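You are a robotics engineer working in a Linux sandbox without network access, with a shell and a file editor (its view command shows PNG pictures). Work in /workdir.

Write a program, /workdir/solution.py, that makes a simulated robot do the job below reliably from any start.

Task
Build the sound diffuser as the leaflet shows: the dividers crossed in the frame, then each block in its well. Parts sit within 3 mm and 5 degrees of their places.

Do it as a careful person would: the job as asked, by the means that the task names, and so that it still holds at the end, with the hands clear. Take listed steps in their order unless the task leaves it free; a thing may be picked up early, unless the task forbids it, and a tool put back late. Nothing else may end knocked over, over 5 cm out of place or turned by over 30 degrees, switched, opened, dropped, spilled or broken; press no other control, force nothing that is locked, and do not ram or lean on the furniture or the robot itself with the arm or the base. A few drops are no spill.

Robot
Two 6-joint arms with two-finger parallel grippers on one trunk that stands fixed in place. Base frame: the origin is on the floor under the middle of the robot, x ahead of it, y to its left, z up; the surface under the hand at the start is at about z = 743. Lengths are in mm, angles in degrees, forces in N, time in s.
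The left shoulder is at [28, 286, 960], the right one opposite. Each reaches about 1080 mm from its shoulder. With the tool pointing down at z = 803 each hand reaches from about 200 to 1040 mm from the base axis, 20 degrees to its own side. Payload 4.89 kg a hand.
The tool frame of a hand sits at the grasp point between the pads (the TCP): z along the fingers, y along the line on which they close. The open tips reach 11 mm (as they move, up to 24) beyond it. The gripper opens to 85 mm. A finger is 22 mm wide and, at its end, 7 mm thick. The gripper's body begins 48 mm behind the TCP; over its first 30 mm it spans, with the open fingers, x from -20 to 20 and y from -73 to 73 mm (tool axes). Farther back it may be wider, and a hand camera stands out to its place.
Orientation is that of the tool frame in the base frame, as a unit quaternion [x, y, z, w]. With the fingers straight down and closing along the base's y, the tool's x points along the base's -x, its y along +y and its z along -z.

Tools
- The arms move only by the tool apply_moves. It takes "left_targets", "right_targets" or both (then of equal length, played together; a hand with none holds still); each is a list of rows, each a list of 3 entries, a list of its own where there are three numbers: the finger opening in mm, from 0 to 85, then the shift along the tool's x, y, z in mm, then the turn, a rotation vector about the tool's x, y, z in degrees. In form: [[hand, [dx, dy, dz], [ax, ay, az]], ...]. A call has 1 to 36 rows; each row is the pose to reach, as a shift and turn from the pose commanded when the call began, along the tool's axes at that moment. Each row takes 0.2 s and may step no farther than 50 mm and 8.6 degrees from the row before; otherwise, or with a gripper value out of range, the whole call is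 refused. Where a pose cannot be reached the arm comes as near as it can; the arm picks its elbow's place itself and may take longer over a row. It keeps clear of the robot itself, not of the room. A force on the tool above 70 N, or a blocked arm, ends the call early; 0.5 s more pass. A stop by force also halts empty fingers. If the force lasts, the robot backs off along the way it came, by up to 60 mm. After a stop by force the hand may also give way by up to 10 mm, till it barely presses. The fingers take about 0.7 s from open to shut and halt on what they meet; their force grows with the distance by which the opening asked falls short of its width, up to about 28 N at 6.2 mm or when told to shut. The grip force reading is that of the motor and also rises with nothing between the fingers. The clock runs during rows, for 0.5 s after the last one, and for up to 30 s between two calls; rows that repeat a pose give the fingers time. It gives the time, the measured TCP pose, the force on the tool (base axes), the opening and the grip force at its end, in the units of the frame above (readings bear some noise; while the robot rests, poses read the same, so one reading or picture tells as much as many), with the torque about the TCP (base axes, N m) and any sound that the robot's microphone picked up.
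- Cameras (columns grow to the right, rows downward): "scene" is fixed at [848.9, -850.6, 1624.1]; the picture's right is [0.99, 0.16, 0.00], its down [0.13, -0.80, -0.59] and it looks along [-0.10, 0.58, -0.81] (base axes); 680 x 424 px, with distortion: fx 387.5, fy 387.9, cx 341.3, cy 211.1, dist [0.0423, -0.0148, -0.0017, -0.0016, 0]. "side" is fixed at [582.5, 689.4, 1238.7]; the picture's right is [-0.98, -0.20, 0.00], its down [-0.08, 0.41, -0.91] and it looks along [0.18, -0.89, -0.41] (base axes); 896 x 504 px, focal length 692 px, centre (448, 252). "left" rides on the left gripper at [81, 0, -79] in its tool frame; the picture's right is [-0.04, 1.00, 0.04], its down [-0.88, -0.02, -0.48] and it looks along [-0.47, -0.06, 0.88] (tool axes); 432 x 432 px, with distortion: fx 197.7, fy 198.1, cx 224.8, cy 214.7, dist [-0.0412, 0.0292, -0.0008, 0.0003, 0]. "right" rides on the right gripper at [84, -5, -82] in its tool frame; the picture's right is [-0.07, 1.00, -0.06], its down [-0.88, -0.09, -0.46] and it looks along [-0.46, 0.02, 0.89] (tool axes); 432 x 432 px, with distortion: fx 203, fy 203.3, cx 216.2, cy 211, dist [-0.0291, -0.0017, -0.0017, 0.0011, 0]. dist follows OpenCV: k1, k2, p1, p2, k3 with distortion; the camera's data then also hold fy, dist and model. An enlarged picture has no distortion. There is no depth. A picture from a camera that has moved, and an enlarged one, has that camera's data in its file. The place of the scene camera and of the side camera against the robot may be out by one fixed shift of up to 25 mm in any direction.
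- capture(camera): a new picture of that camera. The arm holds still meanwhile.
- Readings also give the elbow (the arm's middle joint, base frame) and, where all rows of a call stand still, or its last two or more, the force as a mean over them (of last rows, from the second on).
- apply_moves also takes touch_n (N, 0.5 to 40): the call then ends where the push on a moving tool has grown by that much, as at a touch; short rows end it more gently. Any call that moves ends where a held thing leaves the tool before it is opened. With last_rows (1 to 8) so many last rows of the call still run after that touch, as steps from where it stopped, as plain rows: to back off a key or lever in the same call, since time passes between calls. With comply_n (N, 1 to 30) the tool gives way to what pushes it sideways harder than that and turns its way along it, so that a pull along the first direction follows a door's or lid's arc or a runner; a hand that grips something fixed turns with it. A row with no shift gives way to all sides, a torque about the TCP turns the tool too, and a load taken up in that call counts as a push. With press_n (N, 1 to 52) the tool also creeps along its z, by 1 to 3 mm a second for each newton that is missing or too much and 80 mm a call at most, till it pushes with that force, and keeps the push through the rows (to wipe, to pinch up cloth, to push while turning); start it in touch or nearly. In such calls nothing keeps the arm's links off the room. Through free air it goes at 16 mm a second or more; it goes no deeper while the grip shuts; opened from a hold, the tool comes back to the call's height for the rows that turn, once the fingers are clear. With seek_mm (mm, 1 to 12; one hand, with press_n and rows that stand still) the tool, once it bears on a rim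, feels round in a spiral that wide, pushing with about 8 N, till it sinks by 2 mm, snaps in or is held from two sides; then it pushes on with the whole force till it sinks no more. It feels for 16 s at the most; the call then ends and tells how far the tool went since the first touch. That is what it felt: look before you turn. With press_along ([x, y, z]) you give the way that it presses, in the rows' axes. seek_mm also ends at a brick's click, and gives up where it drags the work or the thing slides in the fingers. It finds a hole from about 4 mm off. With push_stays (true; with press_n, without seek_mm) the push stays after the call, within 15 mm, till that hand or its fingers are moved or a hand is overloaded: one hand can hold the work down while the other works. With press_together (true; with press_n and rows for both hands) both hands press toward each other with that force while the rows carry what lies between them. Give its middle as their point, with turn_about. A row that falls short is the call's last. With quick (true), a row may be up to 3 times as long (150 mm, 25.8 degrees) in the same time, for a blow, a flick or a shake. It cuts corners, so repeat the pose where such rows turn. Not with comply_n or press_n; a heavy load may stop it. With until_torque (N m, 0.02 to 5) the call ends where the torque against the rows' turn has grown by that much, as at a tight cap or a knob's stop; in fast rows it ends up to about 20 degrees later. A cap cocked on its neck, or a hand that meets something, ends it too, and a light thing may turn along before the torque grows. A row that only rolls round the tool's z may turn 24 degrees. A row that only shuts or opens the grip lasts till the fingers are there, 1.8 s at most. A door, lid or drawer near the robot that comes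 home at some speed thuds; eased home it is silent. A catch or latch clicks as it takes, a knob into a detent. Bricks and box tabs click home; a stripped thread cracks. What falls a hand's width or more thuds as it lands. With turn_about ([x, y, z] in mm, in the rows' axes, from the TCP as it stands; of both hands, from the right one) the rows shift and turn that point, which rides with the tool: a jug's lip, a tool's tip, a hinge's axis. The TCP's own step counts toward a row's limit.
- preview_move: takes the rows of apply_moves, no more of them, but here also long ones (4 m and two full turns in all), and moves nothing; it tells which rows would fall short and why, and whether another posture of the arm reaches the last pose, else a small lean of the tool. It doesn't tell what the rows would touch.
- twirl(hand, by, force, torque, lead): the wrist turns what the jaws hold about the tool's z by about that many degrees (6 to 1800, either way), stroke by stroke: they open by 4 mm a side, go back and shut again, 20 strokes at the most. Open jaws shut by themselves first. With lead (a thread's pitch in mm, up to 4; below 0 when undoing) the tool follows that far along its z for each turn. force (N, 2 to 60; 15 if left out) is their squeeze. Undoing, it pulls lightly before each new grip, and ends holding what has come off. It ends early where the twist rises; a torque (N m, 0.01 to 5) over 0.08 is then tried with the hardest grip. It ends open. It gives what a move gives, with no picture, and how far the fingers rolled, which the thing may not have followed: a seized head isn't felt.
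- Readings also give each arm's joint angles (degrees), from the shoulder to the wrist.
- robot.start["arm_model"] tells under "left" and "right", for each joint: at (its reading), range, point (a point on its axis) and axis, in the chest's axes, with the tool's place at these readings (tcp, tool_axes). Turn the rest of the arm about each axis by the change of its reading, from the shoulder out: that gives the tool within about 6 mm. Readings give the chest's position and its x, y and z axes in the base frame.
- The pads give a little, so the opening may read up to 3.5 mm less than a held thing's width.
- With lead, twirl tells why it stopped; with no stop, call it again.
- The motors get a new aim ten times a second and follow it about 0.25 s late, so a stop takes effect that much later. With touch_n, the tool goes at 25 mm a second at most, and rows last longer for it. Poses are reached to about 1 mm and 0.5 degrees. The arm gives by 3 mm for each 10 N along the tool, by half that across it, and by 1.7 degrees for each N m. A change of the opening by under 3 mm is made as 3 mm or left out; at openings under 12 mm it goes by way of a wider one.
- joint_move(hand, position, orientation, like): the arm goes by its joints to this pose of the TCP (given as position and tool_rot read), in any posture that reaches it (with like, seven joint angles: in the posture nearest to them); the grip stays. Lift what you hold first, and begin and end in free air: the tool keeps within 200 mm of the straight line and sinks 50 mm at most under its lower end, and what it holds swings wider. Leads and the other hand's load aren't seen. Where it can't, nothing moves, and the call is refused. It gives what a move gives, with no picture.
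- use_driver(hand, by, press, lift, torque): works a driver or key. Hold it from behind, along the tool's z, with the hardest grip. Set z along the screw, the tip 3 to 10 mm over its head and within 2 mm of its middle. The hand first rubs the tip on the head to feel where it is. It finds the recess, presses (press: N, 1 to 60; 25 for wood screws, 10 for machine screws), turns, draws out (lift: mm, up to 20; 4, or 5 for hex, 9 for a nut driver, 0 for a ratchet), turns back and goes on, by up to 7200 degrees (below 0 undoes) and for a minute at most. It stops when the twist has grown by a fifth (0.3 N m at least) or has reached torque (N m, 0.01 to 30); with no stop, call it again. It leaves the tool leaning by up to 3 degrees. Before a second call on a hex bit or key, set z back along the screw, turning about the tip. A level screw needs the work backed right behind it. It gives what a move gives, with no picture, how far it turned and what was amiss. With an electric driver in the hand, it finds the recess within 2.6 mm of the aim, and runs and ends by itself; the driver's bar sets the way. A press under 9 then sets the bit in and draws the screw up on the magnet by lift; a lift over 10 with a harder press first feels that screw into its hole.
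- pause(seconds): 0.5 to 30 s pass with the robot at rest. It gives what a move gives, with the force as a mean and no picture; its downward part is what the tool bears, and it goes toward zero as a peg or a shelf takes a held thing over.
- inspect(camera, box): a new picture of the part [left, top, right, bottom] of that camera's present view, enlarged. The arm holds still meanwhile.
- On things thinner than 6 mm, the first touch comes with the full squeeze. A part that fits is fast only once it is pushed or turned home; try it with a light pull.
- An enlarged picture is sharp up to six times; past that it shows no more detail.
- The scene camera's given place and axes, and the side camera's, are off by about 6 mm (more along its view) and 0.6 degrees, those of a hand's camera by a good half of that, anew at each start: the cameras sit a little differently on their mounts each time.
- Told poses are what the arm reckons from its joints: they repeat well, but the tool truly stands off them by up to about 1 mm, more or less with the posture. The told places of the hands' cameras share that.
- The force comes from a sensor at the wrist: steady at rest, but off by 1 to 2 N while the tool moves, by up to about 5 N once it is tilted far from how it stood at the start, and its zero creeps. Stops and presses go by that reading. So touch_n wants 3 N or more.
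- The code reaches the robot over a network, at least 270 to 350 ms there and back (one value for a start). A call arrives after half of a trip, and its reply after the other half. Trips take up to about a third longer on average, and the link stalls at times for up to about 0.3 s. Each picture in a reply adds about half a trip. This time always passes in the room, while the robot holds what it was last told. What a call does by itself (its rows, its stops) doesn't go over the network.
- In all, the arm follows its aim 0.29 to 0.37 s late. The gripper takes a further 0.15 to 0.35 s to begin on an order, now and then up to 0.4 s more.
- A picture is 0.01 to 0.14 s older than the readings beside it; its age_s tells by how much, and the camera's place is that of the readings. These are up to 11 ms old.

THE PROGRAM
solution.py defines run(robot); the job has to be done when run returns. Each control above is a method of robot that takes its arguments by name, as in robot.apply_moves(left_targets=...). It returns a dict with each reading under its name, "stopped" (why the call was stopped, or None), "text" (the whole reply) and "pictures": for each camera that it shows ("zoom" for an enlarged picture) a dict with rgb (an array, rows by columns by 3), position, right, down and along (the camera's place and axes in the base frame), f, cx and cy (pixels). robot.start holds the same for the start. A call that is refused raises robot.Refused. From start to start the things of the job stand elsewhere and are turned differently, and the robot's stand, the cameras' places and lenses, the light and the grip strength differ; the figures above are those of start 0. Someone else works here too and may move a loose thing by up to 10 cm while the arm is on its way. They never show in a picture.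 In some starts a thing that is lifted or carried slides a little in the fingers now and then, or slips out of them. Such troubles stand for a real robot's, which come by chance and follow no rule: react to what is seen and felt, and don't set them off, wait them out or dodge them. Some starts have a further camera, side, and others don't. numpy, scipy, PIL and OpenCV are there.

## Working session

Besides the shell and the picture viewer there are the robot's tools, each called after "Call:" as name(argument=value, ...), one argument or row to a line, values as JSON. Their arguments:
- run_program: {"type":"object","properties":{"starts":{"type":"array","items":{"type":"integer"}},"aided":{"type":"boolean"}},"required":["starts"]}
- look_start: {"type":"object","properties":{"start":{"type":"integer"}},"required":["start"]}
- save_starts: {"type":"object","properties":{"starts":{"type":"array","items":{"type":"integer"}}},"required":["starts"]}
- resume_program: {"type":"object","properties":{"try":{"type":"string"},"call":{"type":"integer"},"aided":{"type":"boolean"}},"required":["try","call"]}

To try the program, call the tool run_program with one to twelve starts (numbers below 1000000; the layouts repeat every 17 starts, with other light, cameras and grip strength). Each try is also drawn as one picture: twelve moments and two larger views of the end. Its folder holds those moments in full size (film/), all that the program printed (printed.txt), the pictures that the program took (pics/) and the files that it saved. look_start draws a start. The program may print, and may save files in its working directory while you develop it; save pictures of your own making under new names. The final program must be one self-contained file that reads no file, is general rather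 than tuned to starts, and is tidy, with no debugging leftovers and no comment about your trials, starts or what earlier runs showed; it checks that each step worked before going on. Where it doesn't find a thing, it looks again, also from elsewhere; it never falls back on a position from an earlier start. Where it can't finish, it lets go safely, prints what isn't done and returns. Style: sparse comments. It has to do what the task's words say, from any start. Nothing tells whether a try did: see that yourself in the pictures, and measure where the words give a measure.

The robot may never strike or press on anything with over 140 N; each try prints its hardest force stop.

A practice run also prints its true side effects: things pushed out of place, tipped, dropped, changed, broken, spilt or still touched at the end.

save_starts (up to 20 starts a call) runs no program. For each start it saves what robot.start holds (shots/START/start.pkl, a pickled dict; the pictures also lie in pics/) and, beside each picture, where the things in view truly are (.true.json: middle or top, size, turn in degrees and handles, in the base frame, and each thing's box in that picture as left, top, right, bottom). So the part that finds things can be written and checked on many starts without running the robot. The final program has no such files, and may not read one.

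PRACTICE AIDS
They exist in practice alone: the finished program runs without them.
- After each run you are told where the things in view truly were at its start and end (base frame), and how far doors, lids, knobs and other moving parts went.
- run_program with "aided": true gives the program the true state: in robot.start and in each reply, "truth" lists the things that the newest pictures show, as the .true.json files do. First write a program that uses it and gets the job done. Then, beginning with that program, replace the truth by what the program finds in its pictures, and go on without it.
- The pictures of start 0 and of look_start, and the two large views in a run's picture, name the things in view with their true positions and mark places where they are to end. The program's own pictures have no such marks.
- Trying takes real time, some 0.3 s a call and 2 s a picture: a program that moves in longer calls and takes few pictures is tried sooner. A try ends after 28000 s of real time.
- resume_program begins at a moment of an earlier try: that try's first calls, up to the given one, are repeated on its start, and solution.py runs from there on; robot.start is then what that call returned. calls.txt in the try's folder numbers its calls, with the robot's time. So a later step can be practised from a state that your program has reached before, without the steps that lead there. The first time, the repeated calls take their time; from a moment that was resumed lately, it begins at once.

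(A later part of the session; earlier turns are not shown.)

```bash
cd /workdir && ls && wc -l src/*.py dev/*.py && cat build.sh && cat src/10_geo.py src/20_arm.py
```

```text
__pycache__
build.sh
dev
lm.py
mont.py
pics
reach0.py
runs
shots
solution.py
src
start0
tr.py
v
  206 src/10_geo.py
  172 src/20_arm.py
  234 src/30_see.py
  158 src/40_find.py
  273 src/50_cell.py
  205 src/60_plan.py
  187 src/70_job.py
   35 dev/base0.py
   25 dev/col.py
   24 dev/leaf0.py
   94 dev/meas.py
   47 dev/meas2.py
   33 dev/off.py
   55 dev/survey.py
   24 dev/t_find.py
   14 dev/t_kin.py
   24 dev/t_plan.py
   45 dev/wrap.py
 1855 total
#!/bin/bash
# build.sh dev | final
cd /workdir
if [ "$1" = final ]; then cat src/*.py | grep -v '#dbg$' > solution.py; else cat src/*.py dev/wrap.py $2 > solution.py; fi
python3 -m py_compile solution.py && wc -l solution.py
"""Builds the sound diffuser: lower dividers, upper dividers, then the blocks as the leaflet's plan shows.

Lengths are in mm, angles in degrees, poses are 4x4 matrices in the base frame.
"""
from functools import cached_property, lru_cache
from itertools import product

import cv2
import numpy as np
from scipy.ndimage import gaussian_filter1d
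from scipy.optimize import least_squares, linear_sum_assignment
from scipy.spatial.transform import Rotation

# Proportions of the kit; its scale is measured.
PITCH, WALL, FLOOR, INNER, OUTER, SLOT, GROOVE = 49.0, 30.0, 8.0, 95.5, 107.5, 5.8, 5.0
SIZES = {"lower": (199.4, 5.0, 30.0), "upper": (199.4, 5.0, 30.0),
         "short": (42.6, 42.6, 50.0), "medium": (42.6, 42.6, 75.0), "tall": (42.6, 42.6, 100.0)}
DIVIDERS, BLOCKS = ("lower", "upper"), ("short", "medium", "tall")
CHAMFER, RACK_BASE = 1.5, 6.0
TABLE_GUESS = 743.0
TABLE_TOP = np.array([[-400.0, 420.0], [-620.0, 620.0]])
X, Y, Z = np.eye(3)
norm = np.linalg.norm


class Trouble(Exception):
    """A step did not work out."""


# ---------------------------------------------------------------- geometry

def unit(v):
    return v / norm(v, axis=-1, keepdims=True)


def pose(p=(0, 0, 0), axes=None):
    T = np.eye(4)
    T[:3, 3] = p
    if axes is not None:
        T[:3, :3] = axes
    return T


def twist(x):
    return pose(x[:3], cv2.Rodrigues(np.radians(np.asarray(x[3:], float)))[0])


def untwist(T):
    return np.r_[T[:3, 3], Rotation.from_matrix(T[:3, :3]).as_rotvec(degrees=True)]


def turn(axis, angle):
    return twist(np.r_[0, 0, 0, axis * angle])


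def inv(T):
    return pose(-T[:3, :3].T @ T[:3, 3], T[:3, :3].T)


def carry(T, points):
    return points @ T[:3, :3].T + T[:3, 3]


def heading(v):
    return np.degrees(np.arctan2(v[1], v[0]))


def between(A, B, u):
    return A @ twist(u * untwist(inv(A) @ B))


def span(reach, step):
    n = int(round(reach / step))
    return np.arange(-n, n + 1) * step


DOWN = turn(Y, 180)
CORNERS = np.array(list(product((-1, 1), repeat=3)), float)


def box(centre, half, axes=np.eye(3)):
    """A box is five rows: its three axes, its centre and its half sizes."""
    return np.vstack([np.transpose(axes), centre, half])[None]


def slab(xs, ys, zs):
    ends = np.array([xs, ys, zs], float)
    return box(ends.mean(1), abs(ends[:, 1] - ends[:, 0]) / 2)


def bar(a, b, side, half_side, half_across):
    along = unit(b - a)
    axes = np.c_[along, side, np.cross(along, side)]
    return box((a + b) / 2, [norm(b - a) / 2, half_side, half_across], axes)


def join(boxes):
    return np.concatenate([np.zeros((0, 5, 3)), *boxes])


def put(T, boxes, grow=0.0):
    out = boxes.copy()
    out[:, :4] = boxes[:, :4] @ T[:3, :3].T
    out[:, 3] += T[:3, 3]
    out[:, 4] += grow
    return out


def corners(boxes):
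    return ((CORNERS * boxes[:, 4:5]) @ boxes[:, :3] + boxes[:, 3:4]).reshape(-1, 3)


def clearance(A, B, enough=40.0):
    """Least separation of two sets of boxes; below zero where they overlap."""
    if not len(A) or not len(B):
        return enough
    d = A[:, None, 3] - B[None, :, 3]
    outside = np.maximum(abs(np.einsum("abk,bjk->abj", d, B[:, :3])) - B[:, 4], 0)
    i, j = np.nonzero(norm(outside, axis=2) - norm(A[:, 4], axis=1)[:, None] < enough)
    if not len(i):
        return enough
    a, b = A[i], B[j]
    crossed = np.cross(a[:, :3, None], b[:, None, :3]).reshape(-1, 9, 3)
    axes = unit(np.concatenate([a[:, :3], b[:, :3], crossed + 1e-9], 1))
    gap = abs(axes @ d[i, j][..., None])
    for c in (a, b):
        gap -= abs(axes @ c[:, :3].transpose(0, 2, 1)) @ c[:, 4, :, None]
    return min(enough, gap.max(1).min())


def hidden(eye, points, boxes):
    """Which points lie behind one of the boxes."""
    if not len(boxes) or not len(points):
        return np.zeros(len(points), bool)
    axes = boxes[:, :3].transpose(0, 2, 1)
    start = (eye - boxes[:, 3:4]) @ axes
    rate = 1 / ((points - eye) @ axes + 1e-12)
    mid, half = -start * rate, abs(boxes[:, 4:5] * rate)
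    near, far = (mid - half).max(2), (mid + half).min(2)
    return ((near < far) & (near < 1) & (far > 0)).any(0)


# ---------------------------------------------------------------- shapes

class Shape:
    """Points along a thing's edges, and the boxes that fill it."""

    def __init__(self, edges, boxes, scale, copies=1, spacing=3.5):
        points, tangents = [], []
        for a, b in np.array(edges, float):
            n = max(3, int(norm(b - a) / spacing))
            points.append(a + np.arange(1, n + 1)[:, None] / (n + 1) * (b - a))
            tangents.append(np.tile(unit(b - a), (n, 1)))
        turns = [turn(Z, 360 * k / copies) for k in range(copies)]
        self.points = np.vstack([carry(T, np.vstack(points)) for T in turns]) * scale
        self.tangents = np.vstack([carry(T, np.vstack(tangents)) for T in turns])
        self.boxes = join(put(T, join(boxes)) for T in turns)
        self.boxes[:, 3:] *= scale


def lands(half):
    """The stretches between the three slots."""
    cuts = [-half] + [k * PITCH + s * SLOT / 2 for k in (-1, 0, 1) for s in (-1, 1)] + [half]
    return list(zip(cuts[::2], cuts[1::2]))


@lru_cache(None)
def frame_shape(scale):
    """Its origin is the middle of the rim; x points to the red tab."""
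    back = INNER + GROOVE
    edges = [((OUTER, -OUTER, 0), (OUTER, OUTER, 0))]
    boxes = [slab((back, OUTER), (-OUTER, OUTER), (-WALL - FLOOR, 0))]
    for a, b in lands(INNER):
        edges += [((INNER, a, z), (INNER, b, z)) for z in (0, -WALL)]
        boxes.append(slab((INNER, back + 1), (a, b), (-WALL, 0)))
        for y in (a, b):
            if abs(y) < INNER:
                edges += [((INNER, y, 0), (back, y, 0)), ((INNER, y, 0), (INNER, y, -WALL / 2))]
    edges += [((back, k * PITCH - SLOT / 2, 0), (back, k * PITCH + SLOT / 2, 0)) for k in (-1, 0, 1)]
    return Shape(edges, boxes, scale, 4, 4.0)


@lru_cache(None)
def part_shape(kind, scale):
    x, y, z = np.array(SIZES[kind]) / 2
    if kind in BLOCKS:
        c = CHAMFER
        edges = [((x, y, c - z), (x, y, z - c))]
        for s in (-1, 1):
            edges += [((x, -y, s * (z - c)), (x, y, s * (z - c))), ((x - c, c - y, s * z), (x - c, y - c, s * z))]
        shape = Shape(edges, [box((0, 0, 0), (x, y, z - c)), box((0, 0, 0), (x - c, y - c, z))], scale, 4)
        shape.boxes = shape.boxes[:2]
        return shape
    top = z if kind == "lower" else -z
    edges = [((-x, y, -top), (x, y, -top)), ((x, -y, z), (x, y, z)), ((x, -y, -z), (x, y, -z))]
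    boxes = [slab((0, x), (-y, y), (0, -top))]
    for a, b in lands(x):
        edges.append(((a, y, top), (b, y, top)))
        edges += [((c, y, top), (c, y, -top if abs(c) == x else 0)) for c in (a, b)]
        if b < x:
            edges.append(((b, -y, top), (b, y, top)))
        if a > 0:
            boxes.append(slab((a, b), (-y, y), (-z, z)))
    return Shape(edges, boxes, scale, 2)


# ---------------------------------------------------------------- arms

def tip_reach(opening):
    """How far the finger tips stand beyond the TCP."""
    return np.sqrt(57.15 ** 2 - (opening / 2 - 6) ** 2) - 33


@lru_cache(None)
def gripper_boxes(opening):
    face, tip = opening / 2, tip_reach(opening)
    boxes = [slab((-20, 20), (-38, 38), (-96, -47)), slab((-38, 38), (-38, 38), (-200, -96)),
             slab((-57, -30), (-19, 19), (-122, -80))]
    for s in (-1, 1):
        knuckle = np.array([0, s * (face + 25), tip - 47])
        crank = np.array([0, s * (58 + opening / 9), -68 - opening * 0.3])
        boxes += [slab((-11, 11), (s * face, s * (face + 7.5)), (tip - 38, tip)),
                  slab((-10, 10), (s * (face + 5), s * (face + 13.5)), (tip - 44, tip - 6)),
                  slab((-20, 20), (s * min(face, 15), s * (face + 22)), (-70, tip - 41)),
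                  bar(knuckle, crank, X, 15, 8)]
    return join(boxes)


class Arm:
    """One arm: its kinematics, its camera, its moves and what it holds."""

    def __init__(self, robot, name, readings):
        self.robot, self.name, self.readings = robot, name, readings
        model = robot.start["arm_model"][name]
        point, axis = np.array(model["point"]), np.array(model["axis"])
        flat = point - np.outer(point @ axis[1], axis[1])
        self.base = point[0] + robot.start["chest position"]
        self.offset = (point[5] - point[0]) @ axis[1]
        self.upper, self.fore = norm(flat[3] - flat[1]), norm(flat[4] - flat[3])
        self.neck, self.tool = (abs((model["tcp"] - point[5]) @ axis[k]) for k in (5, 6))
        self.side = np.sign(self.base[1])
        self.read(robot.start)
        self.mounts = [inv(self.T) @ camera_pose(robot.start["pictures"][name])]
        self.mount, self.mount_error, self.neutral = self.mounts[0], np.eye(4), None
        self.opening, self.part, self.hold = 85, None, None

    def read(self, reply):
        self.readings.update(reply)
        self.T = pose(self.reading("position"), Rotation.from_quat(self.reading("tool_rot")).as_matrix())

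    def reading(self, what):
        return np.array(self.readings[f"{self.name}_{what}"], float)

    @property
    def gap(self):
        return float(self.reading("finger_gap"))

    @property
    def camera(self):
        return self.mount @ self.mount_error

    def outward(self, p):
        """The level direction in which the arm stretches to reach p."""
        d = p[:2] - self.base[:2]
        a = np.arctan2(d[1], d[0]) - np.arcsin(np.clip(self.offset / norm(d), -1, 1))
        return np.array([np.cos(a), np.sin(a), 0])

    def joints(self, T, spare=2.0):
        """Elbow-up joint angles (radians) for a tool pose, or None if it is out of reach."""
        z = T[:3, 2]
        wrist = T[:3, 3] - self.tool * z
        out = self.outward(wrist)
        across = np.array([-out[1], out[0], 0])
        if abs(z @ across) > 0.93:
            return None
        neck = unit(np.array([-z[2] * across[1], z[2] * across[0], z @ out]))
        d = wrist - self.neck * neck - self.offset * across - self.base
        length = norm(d)
        if d @ out < 200 or length > self.upper + self.fore - spare:
            return None
        elbow = np.arccos((length ** 2 - self.upper ** 2 - self.fore ** 2) / (2 * self.upper * self.fore))
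        lean = np.arctan2(d @ out, d[2]) - np.arcsin(self.fore * np.sin(elbow) / length)
        pitch = np.arctan2(-neck[2], neck @ out)
        roll = np.arctan2(-T[:3, 1] @ neck, -T[:3, 0] @ neck)
        if abs(roll) > np.radians(171) or abs(pitch) > np.radians(100):
            return None
        return np.array([np.arctan2(out[1], out[0]), lean, elbow, pitch, np.arcsin(z @ across), roll])

    def chain(self, q):
        out, across = np.array([np.cos(q[0]), np.sin(q[0]), 0]), np.array([-np.sin(q[0]), np.cos(q[0]), 0])
        elbow = self.base + self.upper * (np.sin(q[1]) * out + np.cos(q[1]) * Z)
        end = elbow + self.fore * (np.sin(q[1] + q[2]) * out + np.cos(q[1] + q[2]) * Z)
        neck = np.cos(q[3]) * out - np.sin(q[3]) * Z
        z = np.sin(q[4]) * across - np.cos(q[4]) * (np.sin(q[3]) * out + np.cos(q[3]) * Z)
        y = np.cross(neck, z)
        axes = np.c_[-np.cos(q[5]) * neck - np.sin(q[5]) * y, np.cos(q[5]) * y - np.sin(q[5]) * neck, z]
        T = pose(end + self.offset * across + self.neck * neck + self.tool * z, axes)
        return T, elbow, end, across, neck

    def hand_boxes(self, T, opening):
        eye = self.camera
        housing = box(eye[:3, 3] - 14 * eye[:3, 2], (24, 17, 17), eye[:3, :3])
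        fingers = gripper_boxes(int(round(np.clip(opening, 0, 85))))
        return put(T, join([fingers, housing, slab((35, 75), (-12, 12), (-128, -98))]))

    def link_boxes(self, q):
        T, elbow, end, across, neck = self.chain(q)
        z = T[:3, 2]
        wrist, bend = T[:3, 3] - self.tool * z, end + self.offset * across
        return join([bar(wrist + 45 * z, wrist - 58 * z, neck, 41, 41), bar(wrist, bend - 58 * neck, across, 41, 41),
                     bar(bend, end - 0.45 * self.offset * across, neck, 41, 41), bar(elbow, end, across, 48, 48)])

    def boxes(self, T, opening, spare=0.0):
        q = self.joints(T, spare)
        return None if q is None else join([self.hand_boxes(T, opening), self.link_boxes(q)])

    def play(self, poses, opening=None, **options):
        """Runs the poses as rows; tells why they were stopped, if they were."""
        if opening is not None:
            self.opening = float(opening)
        origin, poses = self.T, list(poses)
        while poses:
            rows = []
            while poses and len(rows) < 36:
                x = untwist(inv(origin) @ poses[0])
                if rows and norm(x[3:]) > 170:
                    break
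                rows.append([self.opening, x[:3].tolist(), x[3:].tolist()])
                last = poses.pop(0)
            try:
                reply = self.robot.apply_moves(**{f"{self.name}_targets": rows}, **options)
            except self.robot.Refused as refusal:
                raise Trouble(f"a move was refused: {refusal}") from refusal
            self.read(reply)
            if reply["stopped"]:
                return reply["stopped"]
            origin = last
        return None

    def follow(self, path, step=44.0, settle=0, **options):
        """Moves through the poses, easing in and out."""
        path = [self.T, *path]
        hops = [untwist(inv(a) @ b) for a, b in zip(path, path[1:])]
        marks = np.cumsum([0] + [max(norm(x[:3]) / step, norm(x[3:]) / min(8.0, step / 2), 1e-6) for x in hops])
        for n in range(1, 1000):
            speeds = np.minimum(1, np.minimum(np.arange(1, n + 1) / 2, np.arange(n, 0, -1) / 3))
            if speeds.sum() >= marks[-1]:
                break
        at = np.interp(np.cumsum(speeds) / speeds.sum() * marks[-1], marks, np.arange(len(path)))
        poses = [between(path[int(u)], path[int(u) + 1], u % 1) for u in at[:-1]]
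        return self.play(poses + [path[-1]] * (1 + settle), **options)

    def shift(self, by, step=30.0, **options):
        return self.follow([pose(by) @ self.T], step, **options)

    def grip(self, opening):
        self.play([self.T] * 3, opening)

    def rest(self, seconds=0.5):
        self.read(self.robot.pause(seconds=seconds))

    def look(self, points=None, margin=12):
        """A picture from the hand's camera, enlarged to the points if some are given."""
        lens = self.robot.start["pictures"][self.name]
        full = np.array(lens["rgb"].shape[1::-1])
        low, size = np.zeros(2), full.min()
        if points is not None:
            q = carry(inv(self.T @ self.camera), points)
            uv = np.clip(q[:, :2] / np.maximum(q[:, 2:], 1) * lens["f"] + (lens["cx"], lens["cy"]), 0, full)
            size = np.clip(np.ptp(uv, axis=0).max() + 2 * margin, size / 6, size)
            low = np.clip((uv.min(0) + uv.max(0) - size) / 2, 0, full - size)
        left, top, size = int(low[0]), int(low[1]), int(size)
        picture = self.robot.inspect(camera=self.name, box=[left, top, left + size, top + size])["pictures"]["zoom"]
        self.T = camera_pose(picture) @ inv(self.mount)
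        fingers = put(self.T, gripper_boxes(int(np.clip(self.gap + 1, 0, 85))))
        return View(picture, self.mount_error, fingers, self.neutral)
```

```bash
cd /workdir && cat src/30_see.py src/40_find.py
```

```text
# ---------------------------------------------------------------- pictures

def camera_pose(picture):
    u, _, v = np.linalg.svd(np.c_[picture["right"], picture["down"], picture["along"]])
    return pose(picture["position"], u @ v)


def sample(image, uv, mode=cv2.INTER_LINEAR):
    flat = np.clip(uv, -9, 9999).reshape(-1, 2).astype(np.float32)
    rows = np.resize(flat, (len(flat) // 512 + 1, 512, 2))
    values = cv2.remap(image, rows, None, mode, borderMode=cv2.BORDER_REPLICATE)
    return values.reshape(-1, *image.shape[2:])[:len(flat)].reshape(uv.shape[:-1] + image.shape[2:])


class View:
    """A picture with its camera and the fingers that stand in it."""

    def __init__(self, picture, error=np.eye(4), fingers=join([]), neutral=None):
        self.rgb = np.asarray(picture["rgb"], np.float32)
        self.f, self.centre = picture["f"], np.array([picture["cx"], picture["cy"]]) - 0.5
        self.told = camera_pose(picture)
        self.T = self.told @ error
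        self.fingers = put(np.eye(4), fingers, 1.5)
        self.neutral = self.grey() if neutral is None else neutral

    @property
    def eye(self):
        return self.T[:3, 3]

    def project(self, points):
        q = (points - self.eye) @ self.T[:3, :3]
        return np.where(q[..., 2:] > 1, q[..., :2] / np.maximum(q[..., 2:], 1) * self.f + self.centre, -1e4)

    def rays(self, uv):
        d = (np.asarray(uv) - self.centre) / self.f
        return unit(np.concatenate([d, np.ones_like(d[..., :1])], -1) @ self.T[:3, :3].T)

    def within(self, uv, border=3):
        rows, columns = self.rgb.shape[:2]
        u, v = uv[..., 0], uv[..., 1]
        return (u > border) & (v > border) & (u < columns - 1 - border) & (v < rows - 1 - border)

    def density(self, points):
        """Pixels a millimetre at the points."""
        return self.f / np.maximum((points - self.eye) @ self.T[:3, 2], 1)

    def visible(self, shape, T, others):
        points = carry(T, shape.points)
        k = np.nonzero(self.within(self.project(points)))[0]
        k = k[~hidden(self.eye, points[k], put(T, shape.boxes, -0.03))]
        return k[~hidden(self.eye, points[k], join([self.fingers, others]))]

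    def cover(self, boxes):
        """The pixels that the boxes take up."""
        mask = np.zeros(self.rgb.shape[:2], np.uint8)
        for q in carry(inv(self.T), corners(boxes)).reshape(-1, 8, 3):
            if (q[:, 2] > 5).sum() >= 4:
                uv = np.clip(q[:, :2] / np.maximum(q[:, 2:], 5) * self.f + self.centre, -2e4, 2e4)
                cv2.fillConvexPoly(mask, cv2.convexHull(np.int32(uv.round())), 1)
        return mask > 0

    def grey(self):
        """The colour that grey has in this picture."""
        pixels = self.rgb[::4, ::4].reshape(-1, 3)
        pixels = pixels[pixels.max(1) >= np.percentile(pixels.max(1), 35)]
        tint = np.ptp(pixels, axis=1) / (pixels.max(1) + 1)
        return np.median(pixels[tint <= max(0.2, np.percentile(tint, 20))], 0)

    @cached_property
    def tints(self):
        """Red over green, green over blue and brightness, as logarithms against grey."""
        r, g, b = np.moveaxis(np.log((cv2.GaussianBlur(self.rgb, (0, 0), 0.7) + 8) / (self.neutral + 8)), -1, 0)
        return np.float32([r - g, g - b, g])

    def likeness(self, kind):
        """How much each pixel looks like a part of this kind, from 0 to 1."""
        red, yellow, light = self.tints

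        def above(x, level, width=0.04):
            return np.clip((x - level) / width + 0.5, 0, 1)

        if kind == "lower":
            return above(-red - yellow, 0.2, 0.1) * above(-yellow, 0.08)
        if kind == "upper":
            return above(0.2, abs(red) + abs(yellow), 0.1) * np.clip(0.5 + 0.6 * light, 0, 1)
        orange = above(red + 0.08 * np.clip(light, -1.2, 0), 0.25, 0.08)
        if kind == "medium":
            return orange
        if kind == "short":
            return above(yellow, 0.08) * above(yellow - red, 0.0) * above(red, -0.07) * above(light, -0.9, 0.3) * (1 - orange)
        return above(red, 0.06) * above(red - yellow, -0.08) * above(-light, 0.1, 0.2) * (1 - orange)

    @cached_property
    def blind(self):
        return self.cover(self.fingers)

    @cached_property
    def grain(self):
        """Edge directions as doubled angles, their strength levelled off."""
        smooth = cv2.GaussianBlur(np.log(self.rgb + 25), (0, 0), 0.9)
        gy, gx = np.gradient(smooth, axis=(0, 1))
        xx, yy, xy = (gx * gx).sum(2), (gy * gy).sum(2), (gx * gy).sum(2)
        return np.dstack([xx - yy, 2 * xy]) / (xx + yy + 0.04 ** 2)[..., None]


def edge_scores(shape, poses, views, others, slack, most=160):
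    """How well each of some like poses lays the shape's edges on the pictures' edges."""
    total, count = np.zeros(len(poses)), 0
    middle = poses[len(poses) // 2]
    axes = poses[:, :3, :3].transpose(0, 2, 1)
    for view in views:
        k = view.visible(shape, middle, others)
        if len(k) < 8:
            continue
        weight, k = len(k), k[::len(k) // most + 1]
        points = shape.points[k] @ axes + poses[:, None, :3, 3]
        uv = view.project(points)
        t = unit(view.project(points + 0.1 * shape.tangents[k] @ axes) - uv + 1e-9)
        blur = min(slack * view.density(middle[:3, 3]), 12)
        grain = sample(cv2.GaussianBlur(view.grain, (0, 0), blur) if blur > 0.7 else view.grain, uv)
        score = grain[..., 0] * (t[..., 1] ** 2 - t[..., 0] ** 2) - 2 * grain[..., 1] * t[..., 0] * t[..., 1]
        total += weight * (score * view.within(uv)).mean(1)
        count += weight
    return total / max(count, 1)


def variants(T, shifts, turns=((0,), (0,), (0,))):
    """Poses on a grid of shifts and turns along T's own axes."""
    spins = np.array([twist(np.r_[0, 0, 0, w]) for w in product(*turns)])
    moves = np.array(list(product(*shifts)), float)
    grid = np.repeat(spins, len(moves), 0)
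    grid[:, :3, 3] = np.tile(moves, (len(spins), 1))
    return T @ grid


def find_edges(view, points, tangents, reach):
    """For each edge point the nearby edge of the picture: its place, its normal, and if there is one."""
    uv = view.project(points)
    t = unit(view.project(points + 0.1 * tangents) - uv + 1e-9)
    normal = t[:, ::-1] * (-1, 1)
    reach = np.clip(reach * view.density(points), 1.8, 30)[:, None]
    steps = span(reach.max() + 3, 0.5)
    line = uv[:, None] + steps[:, None] * normal[:, None]
    strip = np.mean([sample(view.rgb, line + k * t[:, None], cv2.INTER_CUBIC) for k in (-1.5, -0.5, 0.5, 1.5)], 0)
    slope = 2 * norm(gaussian_filter1d(strip, 1.4, axis=1, order=1), axis=2)
    strength = (slope / (1.0 + 0.012 * strip.mean(2)))[:, 1:-1]
    peak = (slope[:, 1:-1] > slope[:, :-2]) & (slope[:, 1:-1] >= slope[:, 2:]) & (strength > 1)
    merit = peak * (abs(steps[1:-1]) < reach) * np.minimum(strength, 6) * np.exp(-1.4 * (steps[1:-1] / reach) ** 2)
    best, each = merit.argmax(1) + 1, np.arange(len(uv))
    a, b, c = slope[each, best - 1], slope[each, best], slope[each, best + 1]
    offset = steps[best] + 0.25 * np.clip((a - c) / np.minimum(a - 2 * b + c, -1e-6), -1, 1)
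    return uv + offset[:, None] * normal, normal, merit.max(1) > 0


def fit_edges(shape, T, views, others, freedom, reaches=(2.0, 1.2, 0.7, 0.5)):
    """Refines a pose. freedom: its spread along and about its own axes. Also gives the share of edges found."""
    start, stiffness = T, 1 / np.square(np.array(freedom, float))
    seen = [(view, view.visible(shape, T, others)) for view in views]
    seen = [(view, k) for view, k in seen if len(k) >= 6]
    if not seen:
        return T, 0.0
    for reach in reaches:
        found = [find_edges(v, carry(T, shape.points[k]), shape.tangents[k] @ T[:3, :3].T, reach) for v, k in seen]
        for _ in range(4):
            H, g, hits = np.diag(stiffness), stiffness * untwist(inv(start) @ T), []
            for (view, k), (uv, normal, ok) in zip(seen, found):
                points = carry(T, shape.points[k])
                now, density = view.project(points), view.density(points)
                miss = ((now - uv) * normal).sum(1)
                pull = np.c_[normal, -(normal * (now - view.centre)).sum(1) / view.f] * density[:, None]
                pull = pull @ view.T[:3, :3].T @ T[:3, :3]
                J = np.c_[pull, np.radians(np.cross(shape.points[k], pull))]
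                weight = ok / (1 + (miss / np.maximum(0.4, reach * density / 3.5)) ** 2) ** 2
                H, g = H + J.T @ (J * weight[:, None]), g + J.T @ (weight * miss)
                hits.append(ok & (abs(miss) < np.maximum(0.8, 0.3 * density)))
            T = T @ twist(-np.linalg.solve(H, g))
    return T, float(np.concatenate(hits).mean())


def plane_grid(T, xs, ys):
    u, v = np.meshgrid(xs, ys)
    return carry(T, np.dstack([u, v, np.zeros_like(u)]))


def spot_frame(view):
    """A rough pose of the frame from its green floor, or None."""
    xs, ys = np.arange(350, 1150, 2.0), np.arange(-700, 700, 2.0)
    uv = view.project(plane_grid(pose(Z * (TABLE_GUESS + FLOOR)), xs, ys))
    r, g, b = np.moveaxis(np.log(sample(view.rgb, uv) + 8) - np.log(view.neutral + 8), -1, 0)
    green = np.uint8((g - r > 0.2) & (g - b > 0.04) & view.within(uv))
    green = cv2.morphologyEx(green, cv2.MORPH_OPEN, np.ones((7, 7), np.uint8))
    outlines = cv2.findContours(green, cv2.RETR_EXTERNAL, cv2.CHAIN_APPROX_SIMPLE)[0]
    for outline in sorted(outlines, key=cv2.contourArea, reverse=True):
        (u, v), sides, angle = cv2.minAreaRect(outline)
        if 60 < min(sides) and max(sides) < 120 and cv2.contourArea(outline) > 0.6 * sides[0] * sides[1]:
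            centre = np.array([xs[0] + 2 * u, ys[0] + 2 * v, TABLE_GUESS + FLOOR])
            ray = (view.eye - centre) / (view.eye - centre)[2]
            return pose(centre + (ray + Z) * WALL / 2) @ turn(Z, (angle + 45) % 90 - 45)
    return None


def fit_frame(view, T, scale, reach):
    """The frame's pose as this one picture has it, and the share of its edges that were found."""
    shape, nothing = frame_shape(scale), join([])
    ray = T[:3, 3] - view.eye
    sizes = span(reach / 170, 0.025)
    turns = ((0,), (0,), span(reach / 4, 2) if reach > 15 else (0,))
    poses = np.concatenate([variants(pose(k * ray) @ T, (span(reach, 3), span(reach, 3), (0,)), turns) for k in sizes])
    order = np.argsort(-edge_scores(shape, poses, [view], nothing, 1.2))
    fits = [fit_edges(shape, poses[k], [view], nothing, (9, 9, 9, 0.5, 0.5, 3), (3, 2, 1.2, 0.7, 0.5))
            for k in order[:4]]
    return fit_edges(shape, max(fits, key=lambda fit: fit[1])[0], [view], nothing, (9, 9, 9, 2, 2, 2), (1, 0.6, 0.5))


def adjust(sightings, arms):
    """Solves for the frame, the kit's scale and the cameras' mounts from sightings (arm, view, pose, scale)."""
    model = CORNERS * (OUTER, OUTER, WALL / 4) - Z * WALL / 4
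    seen = [view.project(carry(T, model * scale)) for _, view, T, scale in sightings]

    def misses(x):
        points = carry(pose(x[:3]) @ turn(Z, x[3]), model * x[4])
        out = [x[5:17] / np.tile([3, 3, 3, 0.3, 0.3, 0.3], 2) * 0.5, x[17:] / 0.5 * 0.5]
        for (arm, view, _, _), uv in zip(sightings, seen):
            k = 5 + 6 * arms.index(arm)
            q = carry(inv(view.told @ twist(x[k:k + 6])), points + arm.side * x[17:])
            out.append((q[:, :2] / q[:, 2:] * view.f + view.centre - uv).ravel() * 200 / view.f)
        return np.concatenate(out)

    T, scale = sightings[-1][2:]
    x = least_squares(misses, np.r_[T[:3, 3], heading(T[:, 0]), scale, np.zeros(15)], loss="soft_l1",
                      f_scale=0.5, x_scale="jac").x
    return pose(x[:3]) @ turn(Z, x[3]), round(float(x[4]), 4), [twist(x[5:11]), twist(x[11:17])]


# ---------------------------------------------------------------- finding things

class Part:
    def __init__(self, kind, T, scale):
        self.kind, self.T = kind, T
        self.shape, self.half = part_shape(kind, scale), np.array(SIZES[kind]) * scale / 2
        self.block = box((0, 0, 0), self.half)
        self.holder, self.seat, self.failures = None, None, 0

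    @property
    def boxes(self):
        return put(self.T, self.block)

    @property
    def resting(self):
        return self.holder is None and self.T is not None

    @property
    def upright(self):
        return self.T[2, 2] > 0.97


def mosaic(views, images, masks, points):
    """The mean of the images at the points, leaving out what the masks hide, and how many views saw each."""
    total, weights, count = 0, 1e-6, 0
    for view, image, mask in zip(views, images, masks):
        uv = view.project(points)
        seen = view.within(uv) & (sample(np.uint8(mask), uv, cv2.INTER_NEAREST) == 0)
        weight = np.float32(seen * np.minimum(view.density(points), 1.5))[(...,) + (None,) * (image.ndim - 2)]
        total, weights, count = total + weight * sample(image, uv), weights + weight, count + seen
    return total / weights, count


def rectangles(image, length, width, angles, rim, most):
    """The best places (score, column, row, angle) of a rectangle that is brighter than all around it."""
    rows, columns = image.shape
    size = int(np.hypot(rows, columns)) + 1
    best, best_angle = np.full(image.shape, -1, np.float32), np.zeros(image.shape)

    def mean(turned, w, h):
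        return cv2.blur(turned, (max(int(w), 1) | 1, max(int(h), 1) | 1))

    for angle in angles:
        M = cv2.getRotationMatrix2D((columns / 2, rows / 2), angle, 1)
        M[:, 2] += (size - columns) / 2, (size - rows) / 2
        turned = cv2.warpAffine(image, M, (size, size), borderMode=cv2.BORDER_REPLICATE)
        sides = [np.roll(mean(turned, length, rim), s * int((width + rim) / 2 + 1.5), 0) for s in (-1, 1)]
        ends = [np.roll(mean(turned, rim, width), s * int((length + rim) / 2 + 1.5), 1) for s in (-1, 1)]
        around = (length * (0.25 * sum(sides) + 0.5 * np.maximum(*sides)) + width * 0.5 * sum(ends)) / (length + width)
        score = cv2.warpAffine(mean(turned, length - 1, width - 1) - around, M, (columns, rows),
                               flags=cv2.INTER_LINEAR | cv2.WARP_INVERSE_MAP)
        best_angle[score > best] = angle
        best = np.maximum(best, score)
    found = []
    for _ in range(most):
        _, score, _, (u, v) = cv2.minMaxLoc(best)
        found.append((score, u, v, best_angle[v, u]))
        taken = cv2.boxPoints(((u, v), (1.7 * length, max(1.7 * width, 3 * rim + width)), best_angle[v, u]))
        cv2.fillConvexPoly(best, np.int32(taken), -1)
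    return found


def settle(part, T, views, others, reach=6.0):
    """Fits a part that rests on a face, near the pose T. Gives the pose and the share of its edges found."""
    up = int(abs(T[2, :3]).argmax())
    slim = part.kind in DIVIDERS
    shifts = [span(reach, 1.5) if k != up else (0,) for k in range(3)]
    turns = [(0,) if k != up else span(reach / 4, 0.75) if slim else span(reach * 3, 3) for k in range(3)]
    if slim and up == 2:
        others = join([others, put(T, slab((-80, 80), (-12, 12), (-30, 2)))])
        shifts[0] = span(reach * 2, 1.5)
    poses = variants(T, shifts, turns)
    T = poses[edge_scores(part.shape, poses, views, others, 0.7).argmax()]
    freedom = [1.5 if k == up else 5 for k in range(3)] + [5 if k == up else 0.02 for k in range(3)]
    return fit_edges(part.shape, T, views, others, freedom)


def seek(part, ground, rest, views, others, area, most):
    """Likely poses of parts of this kind within the area (xs, ys) of the ground; rest is their pose at its origin."""
    up = int(abs(rest[2, :3]).argmax())
    length, width = 2 * (abs(rest[:2, :3]) @ part.half)
    step = 1.5 if width < 10 else 3.0
    xs, ys = (np.arange(low, high, step) for low, high in area)
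    grid = plane_grid(ground @ pose(Z * (rest[2, 3] + part.half[up])), xs, ys)
    images = [view.likeness(part.kind) for view in views]
    if part.kind == "lower":
        images = [image * np.clip(1 + 0.5 * view.tints[2], 0.2, 1) for image, view in zip(images, views)]
    image, count = mosaic(views, images, [view.blind | view.cover(others) for view in views], grid)
    image[count == 0] = np.median(image[count > 0]) if count.any() else 0
    angles = np.arange(0, 180, 1.5) if part.kind in DIVIDERS else np.arange(0, 90 if up == 2 else 180, 10.0)
    found = rectangles(image, length / step, width / step, angles, max(2, 4 / step), most)
    return [ground @ pose((xs[u], ys[v], 0)) @ turn(Z, angle) @ rest for score, u, v, angle in found
            if score > (0.05 if part.kind == "upper" else 0.15)]


def find_leaflet(ground, views):
    """The leaflet's plane (x up its slope, y to the left): where the views agree on what is printed."""
    greys = [cv2.GaussianBlur(view.rgb.mean(2), (0, 0), 1.5) for view in views]

    def plane(x):
        return ground @ pose((x[0], 0, 0)) @ turn(Z, x[1]) @ turn(Y, -x[2])

    def discord(x):
        grid = plane_grid(plane(x), np.arange(20, 260, 4.0), np.arange(-150, 150, 4.0))
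        values, seen = [], []
        for view, grey in zip(views, greys):
            uv = view.project(grid)
            ok = view.within(uv) & (sample(np.uint8(view.blind), uv, cv2.INTER_NEAREST) == 0)
            if ok.mean() > 0.3:
                value = sample(grey, uv)
                values.append((value - value[ok].mean()) / (value[ok].std() + 1))
                seen.append(ok)
        if len(values) < 2:
            return np.inf
        values, seen = np.array(values), np.array(seen)
        mean = (values * seen).sum(0) / np.maximum(seen.sum(0), 1)
        return (abs(values - mean) * seen).sum() / max((seen.sum(0) - 1).clip(0).sum(), 1)

    x = np.array(min(product(range(120, 300, 10), range(-15, 16, 5), (60,)), key=discord), float)
    for k in (1, 1, 0.5, 0.25):
        x = min((x + k * np.array(d) for d in product((-4, 0, 4), (-2, 0, 2), (-1, 0, 1))), key=discord)
    return plane(x)


PRINTS = {None: (-0.35, 0.2, -0.8), "short": (0.1, 0.3, -0.3), "medium": (0.55, 0.35, -0.9), "tall": (0.2, 0.1, -1.1)}


def read_plan(plane, views, middle, reach, step):
    """Finds the view from above on the leaflet. Gives its middle, its size and, if clear, the kind in each well."""
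    xs, ys = middle[0] + span(reach[0], step), middle[1] + span(reach[1], step)
    masks = [view.blind for view in views]
    image, count = mosaic(views, [np.dstack(view.tints) for view in views], masks, plane_grid(plane, xs, ys))
    pale = (count > 0) & (abs(image[..., :2]).sum(2) < 0.2)
    if pale.sum() < 100:
        return None, None, None
    image -= np.median(image[pale & (image[..., 2] >= np.percentile(image[pale][:, 2], 70))], 0)
    ink = np.clip((abs(image[..., :2]).sum(2) - 0.12) / 0.1, 0, 1)
    ink = np.float32(np.where(count > 0, cv2.morphologyEx(ink, cv2.MORPH_CLOSE, np.ones((int(5 / step) | 1,) * 2)), 0.5))
    found = sorted(((*hit, size) for size in np.arange(64, 94, 1.5)
                    for hit in rectangles(ink, size / step, size / step, (0,), 4 / step, 3)), reverse=True)
    kinds = [kind for kind in PRINTS for _ in range(4)]
    for _, u, v, _, size in found[:30]:
        pitch = size / step * PITCH / (2 * OUTER)
        middles = (u, v) + pitch * (np.array(list(product(range(4), repeat=2))) - 1.5)
        uv = middles[:, None] + pitch * np.array(list(product(span(0.2, 0.1), repeat=2)))
        patches = sample(image, uv)
        colours = np.median(patches, 1)
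        cost = norm((colours[:, None] - [PRINTS[kind] for kind in kinds]) * (1, 0.6, 0.5), axis=2) ** 2
        chosen = linear_sum_assignment(cost)[1] // 4
        means = np.array([colours[chosen == k].mean(0) for k in range(4)])
        nearest = norm((patches[:, :, None] - means) * (1, 0.6, 0.5), axis=3).argmin(2)
        typical = norm((means - list(PRINTS.values())) * (1, 0.6, 0.5), axis=1).max() < 0.33
        if typical and (nearest == chosen[:, None]).mean(1).min() > 0.85 and sample(np.float32(count), uv).mean(1).min() > 0.9:
            plan = {well: list(PRINTS)[k] for well, k in zip(product(range(4), repeat=2), chosen)}
            return np.array([xs[u], ys[v], 0]), size, plan
    return np.array([xs[found[0][1]], ys[found[0][2]], 0]), found[0][4], None
```

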